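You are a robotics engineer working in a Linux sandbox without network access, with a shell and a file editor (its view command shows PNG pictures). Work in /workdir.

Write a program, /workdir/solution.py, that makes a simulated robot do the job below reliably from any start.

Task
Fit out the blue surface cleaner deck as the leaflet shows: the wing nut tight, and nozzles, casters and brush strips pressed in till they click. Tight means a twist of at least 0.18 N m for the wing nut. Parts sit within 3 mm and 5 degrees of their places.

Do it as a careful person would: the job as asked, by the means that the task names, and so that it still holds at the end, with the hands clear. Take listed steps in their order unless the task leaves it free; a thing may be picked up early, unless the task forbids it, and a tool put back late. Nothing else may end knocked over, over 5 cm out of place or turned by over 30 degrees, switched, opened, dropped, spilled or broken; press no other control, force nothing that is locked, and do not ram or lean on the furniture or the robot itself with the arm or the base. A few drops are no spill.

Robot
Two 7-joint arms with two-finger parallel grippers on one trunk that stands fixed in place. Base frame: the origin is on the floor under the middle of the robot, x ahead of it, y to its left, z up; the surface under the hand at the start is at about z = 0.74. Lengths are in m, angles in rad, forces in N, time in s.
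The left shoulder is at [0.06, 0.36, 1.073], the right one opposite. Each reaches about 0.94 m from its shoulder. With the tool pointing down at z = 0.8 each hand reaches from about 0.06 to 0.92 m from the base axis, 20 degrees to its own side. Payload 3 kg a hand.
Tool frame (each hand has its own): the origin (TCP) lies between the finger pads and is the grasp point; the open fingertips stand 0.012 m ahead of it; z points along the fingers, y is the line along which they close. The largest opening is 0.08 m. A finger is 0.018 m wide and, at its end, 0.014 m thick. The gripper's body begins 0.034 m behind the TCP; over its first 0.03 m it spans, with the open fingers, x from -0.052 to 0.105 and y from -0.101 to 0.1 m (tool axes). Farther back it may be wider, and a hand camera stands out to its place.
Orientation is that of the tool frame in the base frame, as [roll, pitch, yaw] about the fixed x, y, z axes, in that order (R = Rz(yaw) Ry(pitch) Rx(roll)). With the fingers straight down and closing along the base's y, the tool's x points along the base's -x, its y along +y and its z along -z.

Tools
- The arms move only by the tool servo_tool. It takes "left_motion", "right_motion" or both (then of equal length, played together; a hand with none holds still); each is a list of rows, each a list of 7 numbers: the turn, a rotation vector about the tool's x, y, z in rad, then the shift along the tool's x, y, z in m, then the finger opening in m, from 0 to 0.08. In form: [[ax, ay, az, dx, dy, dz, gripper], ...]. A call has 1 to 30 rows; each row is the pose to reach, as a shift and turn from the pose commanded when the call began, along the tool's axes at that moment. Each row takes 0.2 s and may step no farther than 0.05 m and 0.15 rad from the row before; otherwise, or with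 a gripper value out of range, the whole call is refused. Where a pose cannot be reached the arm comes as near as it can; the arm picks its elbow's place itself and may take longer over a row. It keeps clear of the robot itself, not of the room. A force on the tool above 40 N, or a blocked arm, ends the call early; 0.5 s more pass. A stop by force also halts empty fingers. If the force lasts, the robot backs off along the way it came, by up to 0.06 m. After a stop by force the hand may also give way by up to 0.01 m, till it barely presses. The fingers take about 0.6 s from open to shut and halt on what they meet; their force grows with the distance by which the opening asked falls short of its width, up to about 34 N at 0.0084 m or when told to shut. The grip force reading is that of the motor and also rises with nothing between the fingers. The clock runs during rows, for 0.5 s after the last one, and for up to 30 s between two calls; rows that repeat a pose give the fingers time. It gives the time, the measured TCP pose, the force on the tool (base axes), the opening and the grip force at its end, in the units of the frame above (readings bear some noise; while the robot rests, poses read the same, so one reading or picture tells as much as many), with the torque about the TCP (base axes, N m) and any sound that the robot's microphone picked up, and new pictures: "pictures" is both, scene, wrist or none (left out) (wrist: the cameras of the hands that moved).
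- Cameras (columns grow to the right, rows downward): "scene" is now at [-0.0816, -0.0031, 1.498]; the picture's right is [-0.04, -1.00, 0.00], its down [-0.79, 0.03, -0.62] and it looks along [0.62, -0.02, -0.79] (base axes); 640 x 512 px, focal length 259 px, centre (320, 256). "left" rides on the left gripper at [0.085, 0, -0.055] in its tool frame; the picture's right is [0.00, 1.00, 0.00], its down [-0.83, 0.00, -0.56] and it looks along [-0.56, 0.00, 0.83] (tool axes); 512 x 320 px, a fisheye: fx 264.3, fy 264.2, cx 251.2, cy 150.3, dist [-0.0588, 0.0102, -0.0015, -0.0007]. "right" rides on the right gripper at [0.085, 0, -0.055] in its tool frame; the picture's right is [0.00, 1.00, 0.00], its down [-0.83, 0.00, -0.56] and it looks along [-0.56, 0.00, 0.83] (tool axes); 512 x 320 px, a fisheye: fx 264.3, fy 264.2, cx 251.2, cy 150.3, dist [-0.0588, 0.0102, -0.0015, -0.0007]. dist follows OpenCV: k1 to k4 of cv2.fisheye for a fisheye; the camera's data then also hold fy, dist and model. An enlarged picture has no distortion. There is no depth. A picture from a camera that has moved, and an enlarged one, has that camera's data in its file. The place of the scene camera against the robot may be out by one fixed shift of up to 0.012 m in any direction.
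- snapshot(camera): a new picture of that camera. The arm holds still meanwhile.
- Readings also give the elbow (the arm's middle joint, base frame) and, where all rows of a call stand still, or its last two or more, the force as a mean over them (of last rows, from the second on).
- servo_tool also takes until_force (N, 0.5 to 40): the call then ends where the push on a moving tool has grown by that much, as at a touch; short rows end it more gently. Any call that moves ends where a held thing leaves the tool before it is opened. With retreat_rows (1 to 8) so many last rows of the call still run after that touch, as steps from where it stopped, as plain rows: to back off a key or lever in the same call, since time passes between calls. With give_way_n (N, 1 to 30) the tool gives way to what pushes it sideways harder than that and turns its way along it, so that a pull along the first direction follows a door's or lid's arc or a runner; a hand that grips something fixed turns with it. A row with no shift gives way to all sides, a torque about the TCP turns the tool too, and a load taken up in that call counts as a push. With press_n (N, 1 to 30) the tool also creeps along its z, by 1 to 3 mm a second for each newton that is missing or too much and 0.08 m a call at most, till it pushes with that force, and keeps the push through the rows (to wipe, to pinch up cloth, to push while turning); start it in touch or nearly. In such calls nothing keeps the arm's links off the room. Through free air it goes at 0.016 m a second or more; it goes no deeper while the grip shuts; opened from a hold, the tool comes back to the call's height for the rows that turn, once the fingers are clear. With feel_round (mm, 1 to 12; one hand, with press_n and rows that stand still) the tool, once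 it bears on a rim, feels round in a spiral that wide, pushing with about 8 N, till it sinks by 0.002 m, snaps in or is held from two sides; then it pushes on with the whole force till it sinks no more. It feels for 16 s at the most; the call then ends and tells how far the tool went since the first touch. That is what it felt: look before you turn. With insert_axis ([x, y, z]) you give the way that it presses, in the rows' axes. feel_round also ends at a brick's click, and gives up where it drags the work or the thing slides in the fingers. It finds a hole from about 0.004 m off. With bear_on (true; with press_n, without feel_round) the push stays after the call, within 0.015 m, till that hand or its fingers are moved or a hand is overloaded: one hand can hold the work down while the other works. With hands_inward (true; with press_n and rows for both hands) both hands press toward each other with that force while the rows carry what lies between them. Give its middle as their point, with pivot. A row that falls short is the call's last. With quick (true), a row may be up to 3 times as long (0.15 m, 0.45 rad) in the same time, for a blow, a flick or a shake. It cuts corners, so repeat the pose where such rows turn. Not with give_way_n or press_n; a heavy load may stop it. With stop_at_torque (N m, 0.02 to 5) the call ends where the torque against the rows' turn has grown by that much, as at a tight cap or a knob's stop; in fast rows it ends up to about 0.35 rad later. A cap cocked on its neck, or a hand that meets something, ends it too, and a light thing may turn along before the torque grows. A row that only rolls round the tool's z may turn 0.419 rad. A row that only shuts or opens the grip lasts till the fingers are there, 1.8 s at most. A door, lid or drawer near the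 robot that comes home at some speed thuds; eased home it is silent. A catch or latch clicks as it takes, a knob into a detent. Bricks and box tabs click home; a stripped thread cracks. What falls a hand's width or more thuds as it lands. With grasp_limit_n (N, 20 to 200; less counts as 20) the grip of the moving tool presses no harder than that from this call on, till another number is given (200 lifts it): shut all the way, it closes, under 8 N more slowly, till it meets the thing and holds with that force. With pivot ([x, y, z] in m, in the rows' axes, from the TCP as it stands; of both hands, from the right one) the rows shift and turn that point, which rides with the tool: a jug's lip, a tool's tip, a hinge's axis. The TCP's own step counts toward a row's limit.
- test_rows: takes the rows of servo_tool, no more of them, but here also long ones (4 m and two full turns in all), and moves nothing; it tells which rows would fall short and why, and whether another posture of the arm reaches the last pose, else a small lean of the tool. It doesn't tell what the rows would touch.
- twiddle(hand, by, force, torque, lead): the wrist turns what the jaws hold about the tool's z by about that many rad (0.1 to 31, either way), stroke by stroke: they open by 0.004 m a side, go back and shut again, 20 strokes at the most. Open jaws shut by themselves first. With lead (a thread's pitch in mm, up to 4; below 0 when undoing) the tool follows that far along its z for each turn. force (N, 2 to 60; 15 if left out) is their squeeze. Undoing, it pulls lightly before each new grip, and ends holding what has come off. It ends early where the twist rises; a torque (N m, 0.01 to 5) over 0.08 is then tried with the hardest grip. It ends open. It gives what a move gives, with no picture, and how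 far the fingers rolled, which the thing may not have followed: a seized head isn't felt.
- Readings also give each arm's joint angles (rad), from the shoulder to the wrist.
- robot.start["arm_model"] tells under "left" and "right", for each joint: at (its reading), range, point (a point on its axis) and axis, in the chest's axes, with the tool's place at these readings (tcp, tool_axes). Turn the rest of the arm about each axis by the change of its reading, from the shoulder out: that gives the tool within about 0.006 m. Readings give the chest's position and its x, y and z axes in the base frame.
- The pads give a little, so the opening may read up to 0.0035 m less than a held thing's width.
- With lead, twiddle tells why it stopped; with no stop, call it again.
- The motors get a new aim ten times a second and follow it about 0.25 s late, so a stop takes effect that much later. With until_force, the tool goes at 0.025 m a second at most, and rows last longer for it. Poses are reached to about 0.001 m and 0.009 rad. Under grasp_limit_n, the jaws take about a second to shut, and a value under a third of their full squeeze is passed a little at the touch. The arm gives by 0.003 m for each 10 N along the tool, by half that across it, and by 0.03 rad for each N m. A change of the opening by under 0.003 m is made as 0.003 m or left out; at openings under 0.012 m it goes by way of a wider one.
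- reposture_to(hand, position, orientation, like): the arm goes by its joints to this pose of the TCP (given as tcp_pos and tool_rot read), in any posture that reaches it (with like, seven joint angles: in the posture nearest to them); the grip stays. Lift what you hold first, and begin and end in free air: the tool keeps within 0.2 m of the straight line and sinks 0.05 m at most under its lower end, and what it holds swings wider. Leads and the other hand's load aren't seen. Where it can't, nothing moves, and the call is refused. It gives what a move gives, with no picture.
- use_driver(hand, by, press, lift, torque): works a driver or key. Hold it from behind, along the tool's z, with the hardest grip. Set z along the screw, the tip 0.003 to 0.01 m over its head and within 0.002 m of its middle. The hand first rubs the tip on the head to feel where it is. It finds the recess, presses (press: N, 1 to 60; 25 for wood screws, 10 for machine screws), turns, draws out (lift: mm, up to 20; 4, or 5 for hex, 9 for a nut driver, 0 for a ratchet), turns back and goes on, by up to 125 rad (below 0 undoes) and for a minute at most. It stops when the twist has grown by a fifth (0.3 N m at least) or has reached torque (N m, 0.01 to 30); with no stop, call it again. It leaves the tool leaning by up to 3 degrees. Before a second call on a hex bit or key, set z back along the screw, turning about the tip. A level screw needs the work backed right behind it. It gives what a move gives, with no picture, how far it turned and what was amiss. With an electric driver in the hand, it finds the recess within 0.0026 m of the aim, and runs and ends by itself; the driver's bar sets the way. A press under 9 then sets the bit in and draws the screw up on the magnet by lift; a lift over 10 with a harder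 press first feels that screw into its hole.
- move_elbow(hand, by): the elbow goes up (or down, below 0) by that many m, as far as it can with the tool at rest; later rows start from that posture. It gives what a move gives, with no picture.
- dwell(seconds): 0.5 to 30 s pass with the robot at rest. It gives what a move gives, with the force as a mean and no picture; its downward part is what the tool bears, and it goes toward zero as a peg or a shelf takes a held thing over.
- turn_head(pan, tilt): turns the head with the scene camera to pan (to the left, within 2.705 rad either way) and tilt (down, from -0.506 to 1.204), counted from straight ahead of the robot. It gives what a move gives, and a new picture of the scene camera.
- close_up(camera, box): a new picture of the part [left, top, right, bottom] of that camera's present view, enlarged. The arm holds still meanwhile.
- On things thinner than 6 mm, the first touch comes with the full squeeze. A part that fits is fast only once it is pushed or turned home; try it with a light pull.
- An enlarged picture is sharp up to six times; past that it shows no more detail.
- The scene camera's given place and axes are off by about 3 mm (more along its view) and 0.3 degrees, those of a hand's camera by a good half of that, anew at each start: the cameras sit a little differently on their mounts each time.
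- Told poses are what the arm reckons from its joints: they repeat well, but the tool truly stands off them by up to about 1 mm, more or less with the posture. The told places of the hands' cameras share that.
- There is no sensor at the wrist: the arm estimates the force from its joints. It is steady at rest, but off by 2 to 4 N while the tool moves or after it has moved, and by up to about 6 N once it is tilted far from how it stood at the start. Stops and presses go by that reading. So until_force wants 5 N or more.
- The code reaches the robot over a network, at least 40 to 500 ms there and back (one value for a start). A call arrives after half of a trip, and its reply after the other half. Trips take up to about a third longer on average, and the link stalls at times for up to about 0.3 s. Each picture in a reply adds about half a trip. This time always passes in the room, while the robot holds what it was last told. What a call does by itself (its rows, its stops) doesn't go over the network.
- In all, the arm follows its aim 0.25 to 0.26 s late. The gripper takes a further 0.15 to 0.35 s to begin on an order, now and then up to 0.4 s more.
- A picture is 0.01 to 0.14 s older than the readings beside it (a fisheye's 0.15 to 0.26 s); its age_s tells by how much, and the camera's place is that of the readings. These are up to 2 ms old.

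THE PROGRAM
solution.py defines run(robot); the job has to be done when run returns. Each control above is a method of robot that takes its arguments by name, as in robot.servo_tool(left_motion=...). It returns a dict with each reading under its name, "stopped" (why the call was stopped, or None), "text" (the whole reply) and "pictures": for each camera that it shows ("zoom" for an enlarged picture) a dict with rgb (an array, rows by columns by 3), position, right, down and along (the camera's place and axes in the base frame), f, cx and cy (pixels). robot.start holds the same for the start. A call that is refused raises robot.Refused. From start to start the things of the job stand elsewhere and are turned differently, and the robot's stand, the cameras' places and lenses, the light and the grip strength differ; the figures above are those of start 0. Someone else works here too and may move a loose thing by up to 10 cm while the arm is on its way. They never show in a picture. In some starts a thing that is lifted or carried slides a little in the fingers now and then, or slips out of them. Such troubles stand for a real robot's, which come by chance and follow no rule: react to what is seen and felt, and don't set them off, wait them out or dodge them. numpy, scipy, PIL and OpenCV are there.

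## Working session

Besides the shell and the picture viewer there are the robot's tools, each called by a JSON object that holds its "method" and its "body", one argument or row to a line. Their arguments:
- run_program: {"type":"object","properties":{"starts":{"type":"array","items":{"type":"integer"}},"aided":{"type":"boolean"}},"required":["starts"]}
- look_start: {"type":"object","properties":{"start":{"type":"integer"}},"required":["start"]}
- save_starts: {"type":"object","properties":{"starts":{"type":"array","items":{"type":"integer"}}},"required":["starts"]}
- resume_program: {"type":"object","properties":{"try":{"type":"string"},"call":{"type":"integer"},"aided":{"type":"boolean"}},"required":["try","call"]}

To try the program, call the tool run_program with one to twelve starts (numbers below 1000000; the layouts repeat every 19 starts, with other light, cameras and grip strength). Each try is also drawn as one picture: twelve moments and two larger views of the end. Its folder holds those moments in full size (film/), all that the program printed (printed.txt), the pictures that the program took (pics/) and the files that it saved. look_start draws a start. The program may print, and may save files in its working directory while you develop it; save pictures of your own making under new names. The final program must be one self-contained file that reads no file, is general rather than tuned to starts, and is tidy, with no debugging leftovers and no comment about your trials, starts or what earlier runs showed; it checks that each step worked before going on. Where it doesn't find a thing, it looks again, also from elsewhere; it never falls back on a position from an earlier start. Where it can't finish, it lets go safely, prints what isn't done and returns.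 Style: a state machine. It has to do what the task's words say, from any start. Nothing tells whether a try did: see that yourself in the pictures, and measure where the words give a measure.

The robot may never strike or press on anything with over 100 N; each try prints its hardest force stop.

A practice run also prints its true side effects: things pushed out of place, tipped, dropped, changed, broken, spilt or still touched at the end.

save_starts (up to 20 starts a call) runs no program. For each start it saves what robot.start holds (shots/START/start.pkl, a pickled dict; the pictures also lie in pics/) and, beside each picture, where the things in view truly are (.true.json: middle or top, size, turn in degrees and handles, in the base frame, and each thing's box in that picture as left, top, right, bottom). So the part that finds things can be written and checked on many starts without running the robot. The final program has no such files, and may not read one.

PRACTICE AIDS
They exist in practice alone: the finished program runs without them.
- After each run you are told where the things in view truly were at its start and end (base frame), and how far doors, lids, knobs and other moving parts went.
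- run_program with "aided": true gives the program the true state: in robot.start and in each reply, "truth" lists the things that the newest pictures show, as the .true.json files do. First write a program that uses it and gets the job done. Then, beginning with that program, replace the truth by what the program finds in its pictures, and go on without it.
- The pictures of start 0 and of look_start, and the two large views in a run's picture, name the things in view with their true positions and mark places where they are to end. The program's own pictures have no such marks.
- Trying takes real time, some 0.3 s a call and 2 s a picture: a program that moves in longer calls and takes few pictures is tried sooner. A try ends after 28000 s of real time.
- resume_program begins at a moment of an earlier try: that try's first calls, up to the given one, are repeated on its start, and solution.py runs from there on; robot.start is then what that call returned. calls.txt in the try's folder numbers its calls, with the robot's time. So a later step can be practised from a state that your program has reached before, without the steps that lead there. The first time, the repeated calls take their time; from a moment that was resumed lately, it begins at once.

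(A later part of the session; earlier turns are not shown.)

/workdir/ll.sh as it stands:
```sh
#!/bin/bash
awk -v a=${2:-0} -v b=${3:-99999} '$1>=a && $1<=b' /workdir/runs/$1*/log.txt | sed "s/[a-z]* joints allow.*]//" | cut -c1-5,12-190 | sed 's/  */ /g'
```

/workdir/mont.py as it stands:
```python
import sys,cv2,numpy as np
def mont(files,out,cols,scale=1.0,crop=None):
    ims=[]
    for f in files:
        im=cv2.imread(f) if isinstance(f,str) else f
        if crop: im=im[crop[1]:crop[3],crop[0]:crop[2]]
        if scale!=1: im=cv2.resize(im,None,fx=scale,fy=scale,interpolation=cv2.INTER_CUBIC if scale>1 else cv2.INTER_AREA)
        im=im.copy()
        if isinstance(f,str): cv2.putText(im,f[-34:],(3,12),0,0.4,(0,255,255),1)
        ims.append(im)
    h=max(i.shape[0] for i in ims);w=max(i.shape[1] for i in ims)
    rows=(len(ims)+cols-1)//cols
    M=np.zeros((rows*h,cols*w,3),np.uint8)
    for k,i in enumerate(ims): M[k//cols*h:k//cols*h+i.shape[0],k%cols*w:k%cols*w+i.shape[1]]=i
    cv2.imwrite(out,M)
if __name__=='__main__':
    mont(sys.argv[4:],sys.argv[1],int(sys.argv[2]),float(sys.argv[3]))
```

```bash
cd /workdir; ./ll.sh 043_start16 86 130; ls runs/043_start16/pics | head -60 | tr '\n' ' '; cat vs.py
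```

```text
 87 + bearing [ 0.754 -0.074 0.745] yaw -0 z [-0. 0. 1.]
 87 view 81 leaflet 0.48/1.00/0.28 [ 0.922 -0.018 0.873]
 87 view 82 caster 0.00/0.00/0.00 bearing 0.00/0.00/0.00 [ 0.917 -0.133 0.752]
 87 view 83 caster 0.00/0.00/0.00 bearing 0.00/0.00/0.00 [ 0.896 -0.152 0.752]
 87 view 84 caster 0.11/0.19/0.50 bearing 0.00/0.00/0.00 [ 0.845 -0.192 0.752]
 87 view 85 caster 0.00/0.00/0.00 bearing 0.00/0.00/0.00 [ 0.886 -0.134 0.752]
 87 view 86 caster 0.09/0.17/0.43 bearing 0.00/0.00/0.00 [ 0.843 -0.02 0.752]
 87 view 87 bearing 0.78/0.78/1.00 caster 0.18/0.26/0.96 [ 0.754 -0.074 0.745]
 87 == survey
 87 == next_step
 87 == choose
 87 == lift_deck
 88 servo r dt 25.6 [0.778, -0.1227, 0.9799] F [-1.7, 0.7, 0.9] Tz 0.11 w 0.0799 j7 -2.147 
 89 repos r dt 3.0 [0.3, -0.6803, 1.0805] F [-0.7, 0.1, 1.0] Tz 0.09 w 0.0799 j7 -0.918 
 90 servo r dt 1.2 [0.3002, -0.6804, 1.0795] F [0.3, 0.9, 1.3] Tz 0.11 w 0.0799 j7 -0.918 
 91 repos l dt 4.4 [0.6146, -0.0682, 0.9799] F [0.2, 0.4, 0.2] Tz 0.07 w 0.0799 j7 -0.838 
 92 servo l dt 1.6 [0.6138, -0.0704, 0.8743] F [-1.1, 1.9, 1.5] Tz -0.06 w 0.0799 j7 -0.812 
 93 servo l dt 2.5 [0.6139, -0.0696, 0.8364] F [0.2, 0.5, 1.8] Tz 0.07 w 0.0247 j7 -0.81 
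 94 servo l {'until_force': 10} dt 1.8 [0.6143, -0.0693, 0.8135] F [0.8, 0.9, 2.6] Tz 0.11 w 0.0247 j7 -0.806 
 95 servo l dt 1.5 [0.6145, -0.0692, 0.8137] F [1.7, 0.8, 2.7] Tz 0.34 w 0.0083 j7 -0.801 
 95 - deck [ 0.614 -0.069 0.805]
 96 servo l {'until_force': 35} dt 2.7 [0.6141, -0.0694, 0.8584] F [0.0, -0.6, -16.4] Tz 0.02 w 0.0083 j7 -0.813 
 97 servo l dt 6.8 [0.6138, 0.1627, 0.8585] F [-0.2, -0.3, -14.9] Tz 0.14 w 0.0083 j7 -1.136 
 98 servo l dt 1.1 [0.6139, 0.1709, 0.8582] F [-0.4, -0.3, -13.4] Tz 0.15 w 0.0083 j7 -1.159 
 98 == uncover
 98 == pick bearing right tilt 15 cost 0.1 at [0.753, -0.074, 0.755] spot [0.0, 0.0, 5.0] w 32 aside
 99 repos r dt 5.2 [0.7402, -0.0808, 0.9794] F [-0.7, 0.5, 0.7] Tz 0.05 w 0.0799 j7 -0.129 
 100 servo r dt 2.1 [0.7391, -0.0815, 0.8136] F [-0.2, 1.0, 0.0] Tz -0.06 w 0.0799 j7 -0.147 
 101 view 101 bearing 0.92/0.92/1.00 [ 0.755 -0.074 0.745]
 102 servo r dt 2.3 [0.75, -0.0774, 0.7768] F [-1.2, 0.7, -0.2] Tz 0.03 w 0.0481 j7 -0.182 
 103 servo r {'until_force': 10} dt 1.8 [0.7549, -0.0733, 0.7559] F [-2.1, 0.2, 1.3] Tz -0.02 w 0.0481 j7 -0.19 
 104 servo r dt 1.7 [0.755, -0.0736, 0.7552] F [-1.0, 1.0, 0.4] Tz -0.01 w 0.0 j7 -0.192 
 105 servo r dt 1.5 [0.7555, -0.0735, 0.7551] F [-0.9, 1.2, -0.2] Tz 0.02 w 0.0479 j7 -0.192 
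 106 servo r dt 1.8 [0.7422, -0.0823, 0.8129] F [-1.5, 0.8, 0.0] Tz 0.09 w 0.0479 j7 -0.194 
 106 ## pick: the fingers did not get hold of the bearing
 106 == recover
 106 == choose
 106 == uncover
 106 == pick bearing right tilt 15 cost 0.1 at [0.755, -0.074, 0.756] spot [0.0, 0.0, 5.0] w 32 aside
 107 servo r dt 4.6 [0.7416, -0.0829, 0.9806] F [-0.4, 0.6, 0.0] Tz 0.01 w 0.0479 j7 -0.192 
 108 repos r dt 2.7 [0.741, -0.0662, 0.9801] F [-1.6, 0.2, 0.1] Tz 0.19 w 0.0479 j7 1.044 
 109 servo r dt 1.9 [0.7409, -0.0672, 0.8134] F [-1.6, 0.5, -0.6] Tz 0.29 w 0.0479 j7 1.112 
 110 servo r dt 1.3 [0.741, -0.0672, 0.8132] F [-1.6, 0.7, -0.2] Tz 0.3 w 0.0797 j7 1.112 
 111 - bearing [ 0.755 -0.074 0.745]
 111 view 111 bearing 0.07/0.11/1.00 [ 0.776 -0.072 0.745]
 111 ## pick: the bearing is not where it was
 111 == recover
 111 == choose
 111 == search
 112 servo r dt 3.2 [0.7409, -0.0681, 0.9805] F [-1.3, -0.4, 0.9] Tz 0.15 w 0.0797 j7 1.038 
 113 repos r dt 2.0 [0.7551, -0.0261, 0.9827] F [-0.2, 0.5, 0.5] Tz 0.17 w 0.0797 j7 1.731 
 114 servo r dt 1.2 [0.7552, -0.0265, 0.9828] F [-0.2, 0.4, 0.4] Tz 0.16 w 0.0797 j7 1.73 
 114 aim [ 0.14 -0. 0.02] right
 115 view 115 
 116 servo r dt 3.1 [0.7034, -0.0946, 0.9809] F [0.8, 0.3, 0.9] Tz 0.16 w 0.0797 j7 0.529 
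 116 aim [ 0.14 -0. 0.02] right
 117 view 117 
 118 servo r dt 2.8 [0.7743, -0.1886, 0.9563] F [0.1, -0.2, -0.8] Tz 0.15 w 0.0797 j7 0.796 
 118 aim [ 0.14 -0. 0.02] right
 119 view 119 bearing 0.79/0.79/1.00 [ 0.777 -0.013 0.747]
 120 servo r dt 14.9 [0.7749, -0.1877, 0.9793] F [0.8, -0.3, -1.6] Tz 0.0 w 0.0797 j7 0.824 
 121 repos r dt 2.4 [0.7251, 0.002, 0.9802] F [-0.3, -0.1, 1.0] Tz 0.11 w 0.0797 j7 1.887 
 122 servo r dt 1.4 [0.7769, 0.0306, 0.9417] F [0.3, -0.2, -0.4] Tz 0.19 w 0.0797 j7 1.957 
 122 aim [0.16 0.06 0.01] right
 123 view 123 
 124 servo r dt 3.2 [0.7282, -0.0321, 0.94] F [0.1, 0.3, -0.5] Tz 0.03 w 0.0797 j7 0.71 
 124 aim [0.16 0.06 0.01] right
 125 view 125 
 126 servo r dt 3.3 [0.7774, -0.1297, 0.9097] F [-1.1, -0.2, -0.4] Tz 0.04 w 0.0797 j7 1.087 
 126 aim [0.16 0.06 0.01] right
 127 + bearing [ 0.777 -0.014 0.745] yaw -85 z [ 0. -0. 1.]
 127 view 127 bearing 0.84/0.84/1.00 [ 0.776 -0.014 0.745]
 127 == choose
 127 == uncover
 127 == lower_deck
 128 servo r dt 17.4 [0.7771, -0.1288, 0.9801] F [0.1, 0.8, 0.2] Tz 0.1 w 0.0797 j7 1.168 
 129 repos r dt 2.4 [0.6278, -0.5082, 1.0573] F [-0.1, 0.6, 0.5] Tz 0.05 w 0.0797 j7 0.108 
 130 repos r dt 2.3 [0.3006, -0.6796, 1.0806] F [-1.3, 0.0, 1.3] Tz 0.13 w 0.0797 j7 -0.922 
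000_left.json 000_left.png 000_right.json 000_right.png 000_scene.json 000_scene.png 001_zoom.json 001_zoom.png 002_zoom.json 002_zoom.png 003_zoom.json 003_zoom.png 004_zoom.json 004_zoom.png 010_scene.json 010_scene.png 011_zoom.json 011_zoom.png 012_zoom.json 012_zoom.png 013_zoom.json 013_zoom.png 017_zoom.json 017_zoom.png 018_zoom.json 018_zoom.png 019_zoom.json 019_zoom.png 020_zoom.json 020_zoom.png 021_zoom.json 021_zoom.png 023_zoom.json 023_zoom.png 024_zoom.json 024_zoom.png 025_zoom.json 025_zoom.png 027_zoom.json 027_zoom.png 028_zoom.json 028_zoom.png 029_zoom.json 029_zoom.png 031_zoom.json 031_zoom.png 032_zoom.json 032_zoom.png 033_zoom.json 033_zoom.png 037_zoom.json 037_zoom.png 038_zoom.json 038_zoom.png 039_zoom.json 039_zoom.png 041_zoom.json 041_zoom.png 045_zoom.json 045_zoom.png import sys,glob,cv2,os
from mont import mont
run=sys.argv[1]; F=sorted(glob.glob(f'/workdir/runs/{run}*/v*.jpg'))
ims=[cv2.imread(min(F,key=lambda f:abs(int(f[-8:-4])-int(n)))) for n in sys.argv[2:]]
ims=[cv2.resize(i,(512,512)) for i in ims]; mont(ims,'/workdir/v/a.png',min(4,len(ims)),.7 if len(ims)>2 else 1)
```

```bash
cd /workdir; cat dev/p8_bench.py
```

```text
# ---------------------------------------------------------------- what is known of the bench

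PARTS = {"bearing": 1, "bar": 1, "nut": 1, "nozzle": 2, "caster": 4, "strip": 4}
LOOK_ALIKES = (("block",), ("strip",), ("caster", "bearing"), ("bar", "nut"), ("nozzle",))


def symmetric_turns(period):
    return [turn(Z, k * period * DEG) for k in range(360 // period)]


class Bench:
    """The things on the bench, as far as the pictures have shown them."""

    def __init__(self, rig):
        self.rig, self.things, self.deck, self.cradle = rig, [], None, None
        self.hints, self.footprint = [], []

    @property
    def holder(self):
        """The hand that holds the deck aside, if one does."""
        return next((hand for hand, load in self.rig.loads.items() if load.thing is self.deck), None)

    @property
    def middle(self):
        """The point of the bench under the spindle of the deck in its cradle."""
        return self.cradle.pose[:3, 3]

    def every(self, *kinds):
        return [thing for thing in self.things if thing.kind in kinds]

    def loose(self, *kinds):
        return [thing for thing in self.every(*kinds or PARTS) if not thing.fitted]

    def lacks(self, *kinds):
        return any(len(self.every(kind)) < PARTS.get(kind, 1) for kind in kinds)

    def add(self, kind, pose):
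        thing = Thing(kind, pose)
        self.things.append(thing)
        self.footprint += [thing.centre[:2]] if kind in PARTS else list(carry(pose, thing.shape.corners)[:, :2])
        return thing

    def forget(self, thing):
        if thing in self.things:
            self.things.remove(thing)

    def room(self, *but):
        clouds = [thing.cloud() for thing in self.things if thing not in but]
        return Room(TABLE, clouds + (self.rig.clouds(self.holder) if self.holder else []))

    def overhang(self, cloud):
        """How far points that lie lower than the deck reach in under it."""
        return 0.137 - norm((cloud - self.middle)[:, :2]).min() if cloud[:, 2].mean() < TABLE + 0.04 else -np.inf

    def view(self, hand, point, radius, *but):
        """An enlarged picture; it knows what stands in the way."""
        view = self.rig.look(hand, point, radius)
        view.screens = self.rig.screens() + [(thing.shape, thing.pose) for thing in self.things if thing not in but
                                             and (thing.fitted or thing.kind in ("deck", "cradle", "block", "leaflet"))]
        return view

    def head_view(self, picture, point, radius):
        whole = View(picture, camera_pose(picture))
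        zoom = self.rig.enlarge("scene", whole.project(point), radius * whole.scale(point) * np.array([1, 0.8]))
        return View(zoom, whole.pose, self.rig.screens())

    def find_deck(self, pan, tilt):
        """Finds the deck roughly with the head's camera, and the leaflets that stand in a row behind it."""
        picture = self.rig.call("turn_head", pan=pan, tilt=tilt)["pictures"]["scene"]
        whole, looks = View(picture, camera_pose(picture)), LOOKS["deck"]
        for pixel, area in whole.blobs(looks.colour, TABLE + looks.mark[2]):
            point = whole.on_level(pixel, TABLE + looks.mark[2])
            if not self.deck and looks.areas[0] / 2 < area < looks.areas[1] and norm(point[:2]) < 1.1:
                view = self.head_view(picture, point, 0.4)
                fit = looks.search(view, view.project(point), [TABLE], 0.06)
                if fit.merit > looks.least:
                    self.deck, self.cradle = self.add("deck", fit.pose), self.add("cradle", fit.pose)
        for aside in (0, 0.66) if self.deck else ():
            point = self.deck.pose[:3, 3] + [0.29, aside, LOOKS["leaflet"].mark[2]]
            view = self.head_view(picture, point, 0.48)
            fit = LOOKS["leaflet"].search(view, view.project(point), [TABLE], 0.14)
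            if fit.merit > LOOKS["leaflet"].least:
                self.add("leaflet", fit.pose)

    def refit(self, thing, views, slack):
        """Fits a known thing anew, and tells whether it showed well enough for that."""
        looks = LOOKS[thing.kind]
        fit = looks.settle(thing.pose, views, slack)
        if fit.merit > looks.least:
            thing.pose = fit.pose
        return fit.merit > looks.least

    def confirm(self, hand, thing):
        """Fits a loose part anew from close by; tells whether it is still there."""
        standing = thing.pose[2, 2] > 0.995 and thing.pose[2, 3] < TABLE + 4 * MM
        looks = LOOKS[thing.kind] if standing else close_looks(thing.kind)
        view = self.view(hand, thing.centre, min(thing.shape.radius, 0.1) + 0.02)
        fit, pixel = looks.settle(thing.pose, [view], 6 * MM), view.project(carry(thing.pose, looks.mark))
        if fit.merit < 0.75 and thing.shape.radius < 0.06:
            other = looks.search(view, pixel, self.floors(view, pixel), 0.01)
            fit = other if other.merit > fit.merit + 0.08 else fit
        if fit.score < 0.35 or looks.paint_share(fit.pose, view)[0] < 0.2:
            return False
        thing.pose = fit.pose
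        return True

    def measure_deck(self, hand):
        """Fits the deck from above.  Its x is to be the long side of the key, and points to the right if it can."""
        deck, looks = self.deck, LOOKS["deck"]
        view = self.view(hand, deck.centre, 0.21)
        fit = looks.search(view, view.project(carry(deck.pose, looks.mark)), [TABLE], 0.03)
        if fit.merit < looks.least:
            raise Setback("the deck does not show from above")
        poses = sorted((fit.pose @ quarter for quarter in symmetric_turns(90)), key=lambda pose: pose[1, 0])
        view = self.view(hand, carry(fit.pose, (0, 0, 0.07)), 0.04, deck)
        fits = [Fit(SHAPES["spindle"], pose, [view], [0.002] * 3 + [3 * MM, 3 * MM, 0.3 * MM], (4, 2, 1, 0.5))
                for pose in poses[:2]]
        deck.pose = self.cradle.pose = poses[int(fits[1].score > fits[0].score + 0.05)]

    def follow_deck(self, views):
        """Fits the deck, however it leans, near where it was let go."""
        deck, reaches = self.deck, (24, 12, 6, 3, 1.5, 1)
        guesses = [shift(*offset) @ deck.pose for offset in cuboid((0, -0.03, 0.03), (0, -0.03, 0.03), (0, -0.04))]
        fit = max((Fit(deck.shape, guess, views, [0.2] * 3 + [0.03] * 3, reaches[first:]) for guess in guesses for first in (0, 3)),
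                  key=lambda fit: fit.score)
        if fit.score < 0.3:
            raise Setback("the deck does not show where it was let go")
        deck.pose = Fit(deck.shape, fit.pose, views, [0.2] * 3 + [0.03] * 3, reaches[3:]).pose

    def cradled(self):
        distance, angle = gap_between(self.deck.pose, self.cradle.pose)
        return distance < 4 * MM and angle < 1.5 * DEG and abs(self.deck.pose[2, 3] - TABLE) < 2 * MM

    def floors(self, view, pixel):
        """The heights of what a thing at that pixel may rest on."""
        floors = [TABLE]
        for thing in self.every("block", "deck"):
            height, half = (22, (70, 110)) if thing.kind == "block" else (DECK_FLOOR, (120, 120))
            local = carry(inverse(thing.pose), view.on_level(pixel, TABLE + (height + 12) * MM))
            if np.all(np.abs(local[:2]) < np.array(half) * MM):
                floors.append(TABLE + height * MM)
        return floors

    def has_room(self, kind, pose):
        """Whether a thing at that pose leaves the deck and the other things their room."""
        cloud = carry(pose, SHAPES[kind].cloud[::len(SHAPES[kind].cloud) // 300 + 1])
        heights = cloud[norm((cloud - self.middle)[:, :2]) < 0.119, 2] - TABLE - DECK_FLOOR * MM
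        if cloud[:, 2].min() < TABLE - 4 * MM or heights.min(initial=0) < -4 * MM and heights.max() > 2 * MM:
            return False
        for thing in self.things:
            if thing.kind != "clutter" and norm(thing.centre - cloud[0]) < thing.shape.radius + 0.2:
                local = carry(inverse(thing.pose), cloud)
                depth = 1.5 * MM * (-1 if thing.kind == kind else 1)
                inside = np.any([solid.holds(local, depth) for solid in thing.shape.solids], axis=0)
                if inside.mean() > (0.2 if thing.kind in ("block", kind) else 0.04):
                    return False
        return True

    def plausible(self, kind, fit):
        looks = LOOKS[kind]
        if fit.merit < looks.least or fit.seen < (0.7 if looks.shape.radius > 0.06 else 0.4):
            return False
        return self.has_room(kind, fit.pose) and (kind != "strip" or looks.spill(fit.pose, fit.matches[0].view) < 0.2)

    def identify(self, hand, wide, pixel, kinds):
        """Tells what a patch of colour belongs to, from enlarged pictures of it."""
        point, floors, found = wide.on_level(pixel, TABLE + 0.015), self.floors(wide, pixel), []
        close = self.view(hand, point, 0.055) if kinds[-1] in ("bearing", "nut", "nozzle") else None
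        for kind in kinds:
            looks, shape = LOOKS[kind], SHAPES[kind]
            if shape.radius < 0.06:
                fit = looks.search(close, close.project(point), floors, 0.016)
            else:
                fit = looks.search(wide, pixel, floors, 0.012 if close else 0.06)
                if fit.merit > 0.7 * looks.least:
                    view = self.view(hand, carry(fit.pose, shape.centre), shape.radius + 0.025)
                    view.known = wide.known
                    fit = looks.search(view, view.project(carry(fit.pose, looks.mark)), floors, 0.012 if close else 0.035)
            if self.plausible(kind, fit):
                found.append((fit.merit - looks.least, kind, fit.pose))
            elif fit.merit > 0.7 * looks.least and all(norm(point - hint) > 0.06 for hint in self.hints):
                self.hints.append(point)
        if found:
            self.add(*max(found, key=lambda option: option[0])[1:])

    def peer(self, hand, point, kind):
        """Looks for a part by its outline alone, for in deep shade its colour does not show."""
        view = self.view(hand, point, 0.1)
        fit = LOOKS[kind].search(view, view.project(point), [TABLE], 0.08)
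        if self.plausible(kind, fit):
            self.add(kind, fit.pose)

    def explained(self, view, colour):
        """The pixels of the hands, and of the known things that bear a colour."""
        known = [(thing.shape, thing.pose) for thing in self.things if thing.kind == "leaflet" or colour == "white"
                 or thing.kind in LOOKS and LOOKS[thing.kind].colour == colour]
        return np.any([view.outline(shape, pose, 7 * MM) for shape, pose in known + self.rig.screens()], axis=0)

    def unexplained(self, view, colour, areas):
        """The middle pixels of the patches of a colour that belong to nothing known."""
        skip = self.explained(view, colour)
        for thing in self.every("deck", "cradle", "block") if colour == "black" else ():
            skip |= view.outline(thing.shape, thing.pose, 12 * MM)
        for pixel, area in view.blobs(colour, TABLE + 0.015, skip):
            point = view.on_level(pixel, TABLE + 0.015)
            if areas[0] < area < areas[1] and np.all(np.abs(point - self.middle - 0.05 * X)[:2] < (0.3, 0.6)):
                yield pixel

    def stray(self, kind, views):
        """The fit of a part that lies anyhow, if views from several sides show one."""
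        looks = close_looks(kind)
        strange = [view.masks[looks.colour] & ~self.explained(view, looks.colour) for view in views]
        strange = [cv2.morphologyEx(np.uint8(mask), cv2.MORPH_OPEN, np.ones((2, 2))) > 0 for mask in strange]
        fit = looks.anyhow(views, strange, lambda pose: self.has_room(kind, pose))
        if fit and kind == "bearing" and fit.pose[2, 2] < 0:
            fit.pose = fit.pose @ turn_about(looks.shape.centre, np.pi * X)
        return fit

    def notice(self, hand):
        """Brings the list of things up to date with all that a hand camera shows."""
        wide = self.view(hand, carry(self.rig.camera(hand), 0.3 * Z), 1)
        for leaflet in self.every("leaflet"):
            self.refit(leaflet, [wide], 0.016)
        for thing in self.loose(*PARTS, "block"):
            share, count = LOOKS[thing.kind].paint_share(thing.pose, wide)
            if count > len(thing.shape.paint) / 4 and share < 0.1:
                looks = LOOKS[thing.kind]
                fit = looks.settle(thing.pose, [self.view(hand, thing.centre, thing.shape.radius + 0.03)], 6 * MM)
                if fit.seen > 0.7 and fit.merit < 0.7 * looks.least:
                    self.forget(thing)
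        for kinds in LOOK_ALIKES:
            tried = []
            areas = min(LOOKS[kind].areas[0] for kind in kinds), max(LOOKS[kind].areas[1] for kind in kinds)
            while len(tried) < 12 and self.lacks(*kinds):
                wide.known = [(thing.shape, thing.pose) for thing in self.things]
                fresh = [pixel for pixel in self.unexplained(wide, LOOKS[kinds[0]].colour, areas)
                         if all(norm(pixel - old) > 6 for old in tried)]
                if not fresh:
                    break
                tried.append(fresh[0])
                self.identify(hand, wide, fresh[0], kinds)
        for pixel in self.unexplained(wide, "white", (600 * MM ** 2, 4000 * MM ** 2)):
            point = wide.on_level(pixel, TABLE + 0.015)
            if self.room().gap(point[None], 0.06) > 0.04:
                self.things.append(Thing("clutter", shift(*point[:2], TABLE)))

    def free_spots(self, hand, away):
        """Places on the bench, among the things that were found on it, the roomiest and handiest first."""
        hull = ConvexHull(self.footprint)
        grid = cuboid(*(np.arange(low, high, 0.01) for low, high in zip(hull.min_bound, hull.max_bound)), (TABLE,))
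        grid = grid[(grid[:, :2] @ hull.equations[:, :2].T + hull.equations[:, 2]).max(axis=1) < -0.015]
        room = np.min([cKDTree(thing.cloud()[:, :2]).query(grid[:, :2])[0] - 0.02 * (thing.kind in ("deck", "leaflet"))
                       for thing in self.things + [Thing("deck", self.cradle.pose)]], axis=0)
        merit = (np.minimum(room, 0.08) - 0.08 * norm(grid - [0.5, 0.15 * self.rig.arms[hand].side, TABLE])
                 + np.minimum(norm(grid - away), 0.1))
        spots = []
        for spot in grid[np.argsort(-merit)][:1500]:
            if all(norm(spot - other) > 0.05 for other in spots):
                spots.append(spot)
        return spots[:16]


# ---------------------------------------------------------------- getting about

GATE = TABLE + 0.24


class Pilot:
    """Takes a hand and its load from place to place, clear of everything.

    It keeps a list of the poses at which a hand has failed, so that they are not planned again.
    """

    def __init__(self, rig, bench):
        self.rig, self.bench, self.failed = rig, bench, []

    def meeting_point(self):
        return [np.clip(self.bench.middle[0] - 0.06, 0.45, 0.56), 0, GATE]

    def room(self, hand):
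        return Room(TABLE, [thing.cloud() for thing in self.bench.things] + self.rig.clouds(OTHER[hand]))

    def clearance(self, hand, room, tool):
        clearance, load = room.hand_room(tool, self.rig.width(hand)), self.rig.loads.get(hand)
        if load:
            cloud = carry(tool @ inverse(load.grip.pose), load.thing.shape.cloud[::4])
            clearance = min(clearance, room.gap(cloud) - 2 * MM, cloud[:, 2].min() - TABLE)
        return clearance

    def follow(self, hand, room, start, joints, goal, margin=-0.02):
        """The posture at the end of the straight way to the goal, if that is clear and within reach."""
        distance, angle = gap_between(start, goal)
        count = int(max(distance / 0.02, angle / 0.15)) + 1
        least = min(self.clearance(hand, room, start), self.clearance(hand, room, goal), 7 * MM) - 1.5 * MM
        for k in range(1, count + 1):
            tool = blend(start, goal, k / count)
            (joints,), (reached,) = self.rig.arms[hand].track(joints[None], tool, margin)
            if not reached or self.clearance(hand, room, tool) < least:
                return None
        return joints

    def gates(self, hand, room, pose, joints, margin=-0.02):
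        """Ways from the pose out into free air: the poses on the way, and the posture at the last one."""
        home = unit((self.rig.arms[hand].shoulder - pose[:3, 3]) * [1, 1, 0])
        for higher, back, pull in itertools.product((0, 0.08), (0, 0.08), (0, 0.06, 0.13, 0.22)):
            corner = backed(pose, back)
            gate = shift(*pull * home) @ raised(corner, max(GATE - corner[2, 3], 0) + higher)
            posture = self.follow(hand, room, pose, joints, corner, margin)
            if posture is not None and self.clearance(hand, room, gate) > 0.018:
                posture = self.follow(hand, room, corner, posture, gate, margin)
                if posture is not None:
                    yield [corner, gate][not back:], posture

    def swing_clear(self, hand, room, start, end):
        """Whether the arm can go from one posture to the other by its joints."""
        arm, other = self.rig.arms[hand], OTHER[hand]
        postures = np.linspace(start, end, int(np.abs(end - start).max() / 0.07) + 3)
        tools = arm.chain(postures)[2]
        apart = cKDTree(link_points(self.rig.arms[other], self.rig.joints(other))).query(link_points(arm, postures))[0]
        return (tools[:, 2, 3].min() > GATE - 0.07 and apart.min() > min(2 * LINK_RADIUS, apart[[0, -1]].min() - 0.01)
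                and room.arm_clear(arm, postures[1:-1]).all()
                and all(self.clearance(hand, room, tool) > 0.012 for tool in tools))

    def vias(self, hand, start, end):
        """Easy postures high over the bench, ever farther from the middle of the direct way."""
        arm, spread = self.rig.arms[hand], np.linspace(0.15, 1, 4000)[:, None]
        postures = (start + end) / 2 + spread * np.random.default_rng(0).standard_normal((len(spread), 7))
        offset = arm.chain(postures)[2][:, :3, 3] - [0.5, 0.1 * arm.side, GATE + 0.12]
        good = np.all(np.abs(offset) < (0.2, 0.45, 0.12), axis=1) & (arm.room(postures) > 0.2) & (arm.strain(postures) < 2)
        return postures[good][:60]

    def rest(self, hand):
        """The pose and posture in which an arm waits, out of the other's way."""
        arm = self.rig.arms[hand]
        pose = shift(0.3, 0.68 * arm.side, TABLE + 0.34) @ DOWN
        postures = arm.postures(pose)
        return pose, postures[arm.strain(postures).argmin()]

    def travel(self, hand, pose, joints):
        if OTHER[hand] not in self.rig.loads:
            self.park(OTHER[hand])
        self.failed.append((hand, pose))
        self.go(hand, pose, joints)
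        self.failed.pop()

    def go(self, hand, pose, joints):
        rig, arm = self.rig, self.rig.arms[hand]
        room, here, now = self.room(hand), rig.tool(hand), rig.joints(hand)
        if gap_between(here, pose)[0] < 0.15:
            posture = self.follow(hand, room, here, now, pose)
            if posture is not None and np.abs(posture - joints).max() < 0.5:
                return rig.glide(hand, pose)
        outs = list(self.gates(hand, room, here, now)) or list(self.gates(hand, room, here, now, -0.6))
        ins = list(self.gates(hand, room, pose, joints))
        pairs = sorted(itertools.product(range(len(outs)), range(len(ins))), key=sum)
        routes = itertools.chain(((a, b, []) for a, b in pairs[:30]),
                                 ((a, b, [via]) for a, b in pairs[:3] for via in self.vias(hand, outs[a][1], ins[b][1])))
        for a, b, vias in routes:
            (way_out, first), (way_in, last) = outs[a], ins[b]
            postures = [first, *vias, last]
            if all(self.swing_clear(hand, room, *ends) for ends in zip(postures, postures[1:])):
                if gap_between(here, way_out[-1])[0] > 5 * MM:
                    rig.glide(hand, *way_out)
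                for via in vias:
                    rig.swing_to(hand, arm.chain(via)[2], via)
                rig.swing_to(hand, way_in[-1], last)
                return rig.glide(hand, *way_in[-2::-1], pose)
        raise Setback(f"the {hand} arm finds no clear way")

    def park(self, hand):
        pose, joints = self.rest(hand)
        if gap_between(self.rig.tool(hand), pose)[0] > 0.03:
            self.go(hand, pose, joints)

    def aim(self, point, eye):
        """Brings the camera of a free hand to about that eye, looking at the point; tells which hand it is."""
        rig, room, options = self.rig, self.bench.room(), []
        for pull in (0, 0.1, 0.2):
            for hand in (hand for hand in HANDS if hand not in rig.loads):
                arm = rig.arms[hand]
                at = eye + pull * unit((arm.shoulder - eye) * [1, 1, 0])
                for roll in symmetric_turns(30):
                    tool = shift(*at) @ swing(-Z, unit(point - at)) @ roll @ DOWN @ inverse(rig.mount[hand])
                    postures = arm.postures(tool)
                    if len(postures) and room.hand_room(tool, OPEN) > 0.012:
                        costs = arm.strain(postures) + 0.05 * np.sum((postures - rig.joints(hand)) ** 2, axis=1)
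                        costs += 99 * ~room.arm_clear(arm, postures) - 1.5 * arm.side * (point - self.bench.middle)[1]
                        options.append((costs.min(), hand, tool, postures[costs.argmin()]))
            for cost, hand, tool, joints in sorted(options, key=lambda option: option[0])[:1]:
                if cost < 8:
                    self.travel(hand, tool, joints)
                    if rig.opening[hand] < OPEN:
                        rig.stay(hand, opening=OPEN)
                    return hand
        return None
```

```bash
cd /workdir; python vs.py 043_start16 101 111 123 127 149 234 258 345; ./ll.sh 043_start16 230 235;  ./ll.sh 043_start16 256 258
```

```text
 230 repos r dt 3.5 [0.7563, -0.0619, 0.9801] F [-2.2, -0.1, -1.1] Tz 0.21 w 0.0797 j7 -1.375 
 231 servo r dt 1.3 [0.7563, -0.0625, 0.9396] F [-2.2, 0.1, 1.5] Tz 0.26 w 0.0797 j7 -1.346 
 231 aim [0.16 0.06 0.01] right
 232 + bearing [ 0.776 -0.013 0.746] yaw -117 z [-0. 0. 1.]
 232 view 232 bearing 0.91/0.95/0.90 [ 0.776 -0.013 0.746]
 232 == choose
 232 == make_room
 232 == pick bearing right tilt 2 cost 8.9 at [0.782, -0.013, 0.757] spot [0.0, 0.0, 5.0] w 32 aside
 233 servo r dt 32.6 [0.7788, -0.0123, 0.8171] F [-1.5, 0.6, 0.7] Tz 0.21 w 0.0797 j7 0.436 
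 234 - bearing [ 0.776 -0.013 0.746]
 234 view 234 bearing 0.00/0.00/0.00 [ 0.776 -0.013 0.746]
 234 ## pick: the bearing is not where it was
 234 == recover
 234 == choose
 234 == search
 235 servo r dt 3.2 [0.7788, -0.0127, 0.9798] F [-1.8, -0.2, 1.0] Tz 0.17 w 0.0797 j7 0.436 
 256 + bearing [ 0.776 -0.013 0.746] yaw 53 z [-0. 0. 1.]
 256 view 256 bearing 0.86/0.91/0.90 [ 0.776 -0.013 0.747]
 256 == choose
 256 == make_room
 256 == pick bearing right tilt 4 cost 7.7 at [0.783, -0.012, 0.757] spot [0.0, 0.0, 5.0] w 32 aside
 257 servo r dt 33.1 [0.7789, -0.0135, 0.8167] F [-0.7, -0.1, 1.6] Tz 0.15 w 0.0797 j7 0.264 
 258 - bearing [ 0.776 -0.013 0.746]
 258 view 258 bearing 0.00/0.00/0.00 [ 0.776 -0.013 0.746]
 258 ## pick: the bearing is not where it was
 258 == recover
 258 == choose
 258 == search
```

View /workdir/v/a.png

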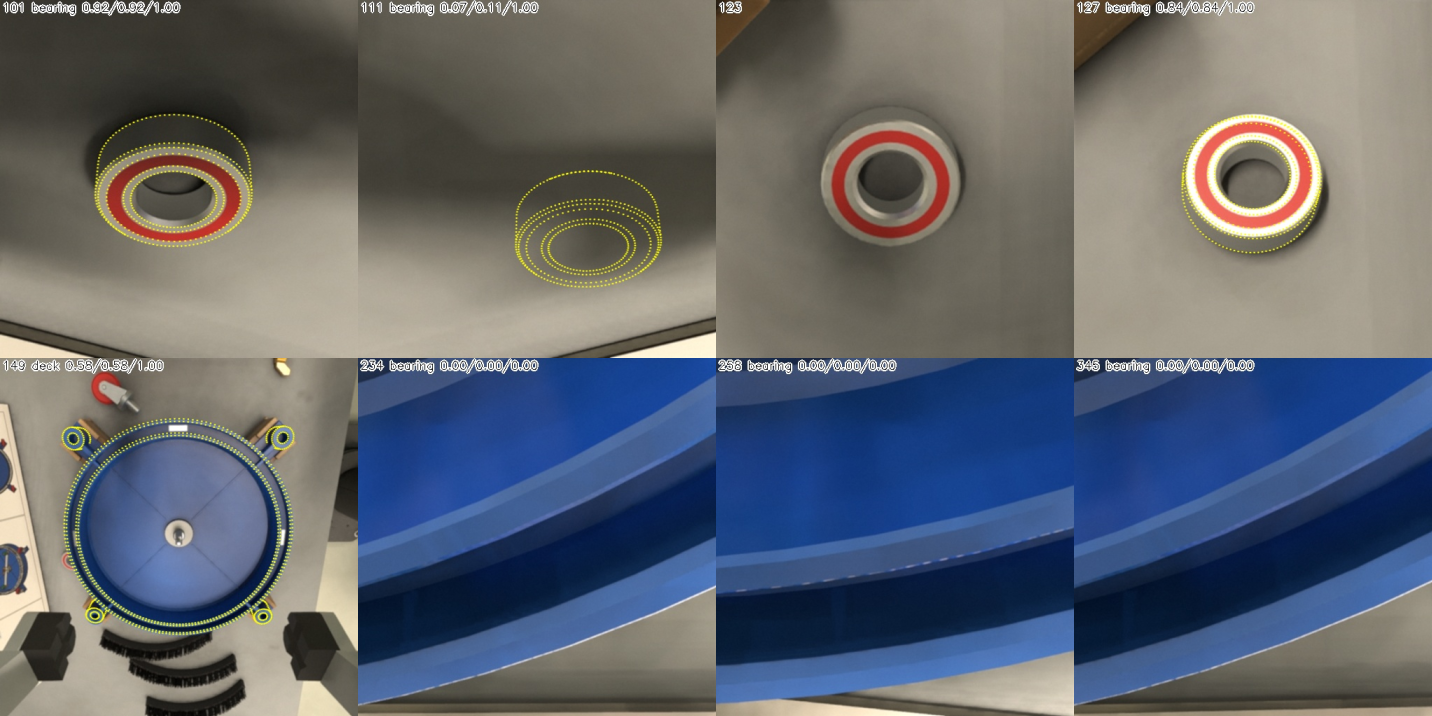

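```bash
cd /workdir; for d in runs/0[2-4]*; do if [ -f $d/log.txt ]; then n=$(grep -E "## .*(not where it was|lies otherwise|did not get hold)" $d/log.txt | head -4 | awk '{printf "%s:%s-%s-%s ", $1,$6,$8,$NF}'); [ -n "$n" ] && echo "$(basename $d) $n"; fi; done | cut -c1-200 | tail -50
```

```text
029_start0 57:fingers-not-bearing 67:bearing-not-was 185:fingers-not-nut 
029_start1 58:bearing-not-was 
030_start1 107:fingers-not-nut 117:fingers-not-nut 125:fingers-not-nut 138:nut-not-was 
031_start0 55:bearing-otherwise-seemed 142:nut-otherwise-seemed 
031_start1 96:nut-otherwise-seemed 
032_start1 96:nut-otherwise-seemed 410:caster-otherwise-seemed 
032_start11 98:bar-not-was 481:fingers-not-caster 488:caster-otherwise-seemed 560:strip-not-was 
032_start9 484:caster-otherwise-seemed 
034_start1 718:strip-otherwise-seemed 773:right-did-strip 
037_start1 717:right-did-strip 734:right-did-strip 
042_start3 54:bearing-otherwise-seemed 65:fingers-not-bearing 68:bearing-not-was 176:bearing-otherwise-seemed 
043_start16 106:fingers-not-bearing 111:bearing-not-was 234:bearing-not-was 258:bearing-not-was 
043_start17 189:fingers-not-nut 198:nut-not-was 
043_start3 171:nozzle-not-was 
```

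```bash
cd /workdir; for r in 043_start17 043_start12 043_start3; do echo $r; grep -B1 -A0 "##" runs/$r/log.txt | grep -v fitted | grep "##" | cut -c1-120; done; cat dev/p5_rig.py
```

```text
043_start17
 189   377 ## pick: the fingers did not get hold of the nut
 198   396 ## pick: the nut is not where it was
 235   473 ## pick: the left hand did not get where it was sent
 249   482 ## pick: the left hand did not get where it was sent
 535   989 ## pick: the left hand did not get where it was sent
 603  1101 ## pick: the left hand did not get where it was sent
043_start12
 204   382 ## lay_down: the right hand did not get where it was sent
 542   896 ## hand_over: the caster has slid in the fingers
043_start3
 171   293 ## pick: the nozzle is not where it was


# ---------------------------------------------------------------- the robot's controls, in terms of poses

OPEN = 0.08


class Setback(Exception):
    """Something went otherwise than planned."""


def fisheye_pixel(picture, local):
    """Where a hand camera shows a point that is given in its own axes."""
    off = np.arctan2(norm(local[:2]), local[2])
    bent = off * (1 + sum(k * off ** (2 * n + 2) for n, k in enumerate(picture["dist"])))
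    return np.array([picture["cx"], picture["cy"]]) + picture["f"] * bent * unit(local[:2])


def pad_shape():
    """The edges of the open finger pads that face the hand camera."""
    pad = (line((8.9, 9.5, -5.7), (8.9, 9.5, 9), X, -Y) + line((8.9, 2, -6.2), (8.9, 8.5, -6.2), X, -Z)
           + line((-8.9, 2, -6.2), (-8.9, 6.5, -6.2), -Z, X))
    lines = [edge * [1, side, 1] for edge in moved(shift(y=OPEN / MM / 2), pad) for side in (1, -1)]
    return Shape([Solid(cuboid((-9, 9), (-1, 1), (-6, 12)), drawn=False, hides=False)], lines, step=0.5)


class Load:
    """A thing in a hand: the grip, and the width that the fingers read when they took it."""

    def __init__(self, thing, grip, width):
        self.thing, self.grip, self.width = thing, grip, width


class Rig:
    def __init__(self, robot):
        self.robot, self.reading = robot, dict(robot.start)
        self.lenses = robot.start["pictures"]
        self.arms = {hand: Arm(robot.start, hand) for hand in HANDS}
        self.opening = {hand: OPEN for hand in HANDS}
        self.mount = {hand: inverse(self.tool(hand)) @ camera_pose(self.lenses[hand]) for hand in HANDS}
        self.loads, self.clicks = {}, 0

    def call(self, control, **arguments):
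        reply = getattr(self.robot, control)(**arguments)
        self.reading.update(reply)
        self.clicks += any(word in line for line in reply["text"].splitlines() if "heard" in line
                           for word in ("snap", "click"))
        for hand in self.emptied():
            raise Setback(f"the {self.loads[hand].thing.kind} has slipped out of the {hand} hand")
        return reply

    def emptied(self):
        """The hands that have lost their loads."""
        return [hand for hand, load in self.loads.items() if self.width(hand) < min(load.width / 2, 4 * MM)]

    def tool(self, hand):
        return frame(Rotation.from_euler("xyz", self.reading[hand + "_tool_rot"]).as_matrix(),
                     self.reading[hand + "_tcp_pos"])

    def joints(self, hand):
        return np.array(self.reading[hand + "_joint angles"])

    def width(self, hand):
        return self.reading[hand + "_grip_width"]

    def load_pose(self, hand):
        return self.tool(hand) @ inverse(self.loads[hand].grip.pose)

    def clouds(self, hand):
        """Points on a hand and its load."""
        clouds = [carry(self.tool(hand), hand_cloud(round(self.width(hand) / MM)))]
        return clouds + [carry(self.load_pose(hand), load.thing.shape.cloud) for who, load in self.loads.items() if who == hand]

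    def screens(self):
        """The hands and their loads, as they hide things from a camera."""
        return ([(hand_shape(self.width(hand)), self.tool(hand)) for hand in HANDS]
                + [(close_looks(load.thing.kind).shape, self.load_pose(hand)) for hand, load in self.loads.items()])

    def play(self, hand, poses, openings=None, **options):
        """One row for each of these poses."""
        steps = inverse(self.tool(hand)) @ np.array(poses)
        openings = np.clip(np.broadcast_to(self.opening[hand] if openings is None else openings, len(steps)), 0, OPEN)
        self.opening[hand] = openings[-1]
        rows = np.column_stack([rotvec_of(steps), steps[:, :3, 3], openings])
        return self.call("servo_tool", **{hand + "_motion": rows.tolist()}, **options)

    def glide(self, hand, *goals, step=0.04, rest=1, opening=None, **options):
        """Moves the tool along straight lines through these poses.  Only a touch that is asked for may stop it."""
        path = [self.tool(hand)]
        for goal in goals:
            start = path[-1]
            distance, angle = gap_between(start, goal)
            count = int(max(distance / step, angle / min(0.13, 8 * step))) + 1
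            path += [blend(start, goal, (k + 1) / count) for k in range(count)]
        path = path[1:] + path[-1:] * rest
        for first in range(0, len(path), 30):
            if self.play(hand, path[first:first + 30], opening, **options)["stopped"]:
                break
        if not options and 2.5 * MM < gap_between(self.tool(hand), goals[-1])[0] < 0.02:
            self.play(hand, [blend(self.tool(hand), goals[-1], share) for share in (0.5, 1, 1)])
        distance, angle = gap_between(self.tool(hand), goals[-1])
        if not options and (distance > 8 * MM or angle > 5 * DEG):
            raise Setback(f"the {hand} hand did not get where it was sent")
        return distance

    def stay(self, hand, rows=1, opening=None, **options):
        """Rows that stand still: to work the fingers, or to press."""
        return self.play(hand, [self.tool(hand)] * rows, opening, **options)

    def swing_to(self, hand, pose, joints, most=1.5):
        """Goes to the pose by the joints, in pieces in which none of them turns by more than most."""
        start = self.joints(hand)
        count = int(np.abs(joints - start).max() / most) + 1
        for k in range(1, count + 1):
            like = start + (joints - start) * k / count
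            goal = pose if k == count else self.arms[hand].chain(like)[2]
            try:
                reply = self.call("reposture_to", hand=hand, position=goal[:3, 3].tolist(), like=like.tolist(),
                                  orientation=Rotation.from_matrix(goal[:3, :3]).as_euler("xyz").tolist())
            except self.robot.Refused:
                if most > 0.5:
                    return self.swing_to(hand, pose, joints, most / 2)
                self.glide(hand, goal)
            else:
                if reply["stopped"]:
                    raise Setback(f"the {hand} arm was stopped on its way")

    def enlarge(self, camera, middle, half):
        """An enlarged part of a camera's picture."""
        size = np.array(self.lenses[camera]["rgb"].shape[1::-1])
        half = np.minimum(half, size / 2)
        middle = np.clip(middle, half, size - half)
        box = np.round([*(middle - half), *(middle + half)]).astype(int).tolist()
        return self.call("close_up", camera=camera, box=box)["pictures"]["zoom"]

    def camera(self, hand):
        return self.tool(hand) @ self.mount[hand]

    def look(self, hand, point, radius):
        """A view of all within that radius of the point."""
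        camera, lens = self.camera(hand), self.lenses[hand]
        local = carry(inverse(camera), point)
        half = np.clip(lens["f"] * np.arctan(radius / norm(local)), 30, 165)
        return View(self.enlarge(hand, fisheye_pixel(lens, local), np.array([half, 0.625 * half])), camera)

    def calibrate(self, hand):
        """Finds how the hand camera truly sits, from where it shows the open finger pads."""
        views = []
        for side in (-1, 1):
            local = carry(inverse(self.mount[hand]), [0, side * (OPEN / 2 + 4 * MM), 0])
            picture = dict(self.enlarge(hand, fisheye_pixel(self.lenses[hand], local), np.array([45, 45])))
            rgb = np.asarray(picture["rgb"], float)
            picture["rgb"] = 3 * np.minimum(rgb, 2.2 * np.percentile(rgb.mean(axis=2), 6) + 15)
            views.append(View(picture, self.mount[hand]))
        fit = Fit(pad_shape(), np.eye(4), views, [3 * MM] * 6, (7, 4, 2, 1, 0.5))
        self.mount[hand] = inverse(fit.pose) @ self.mount[hand]
```

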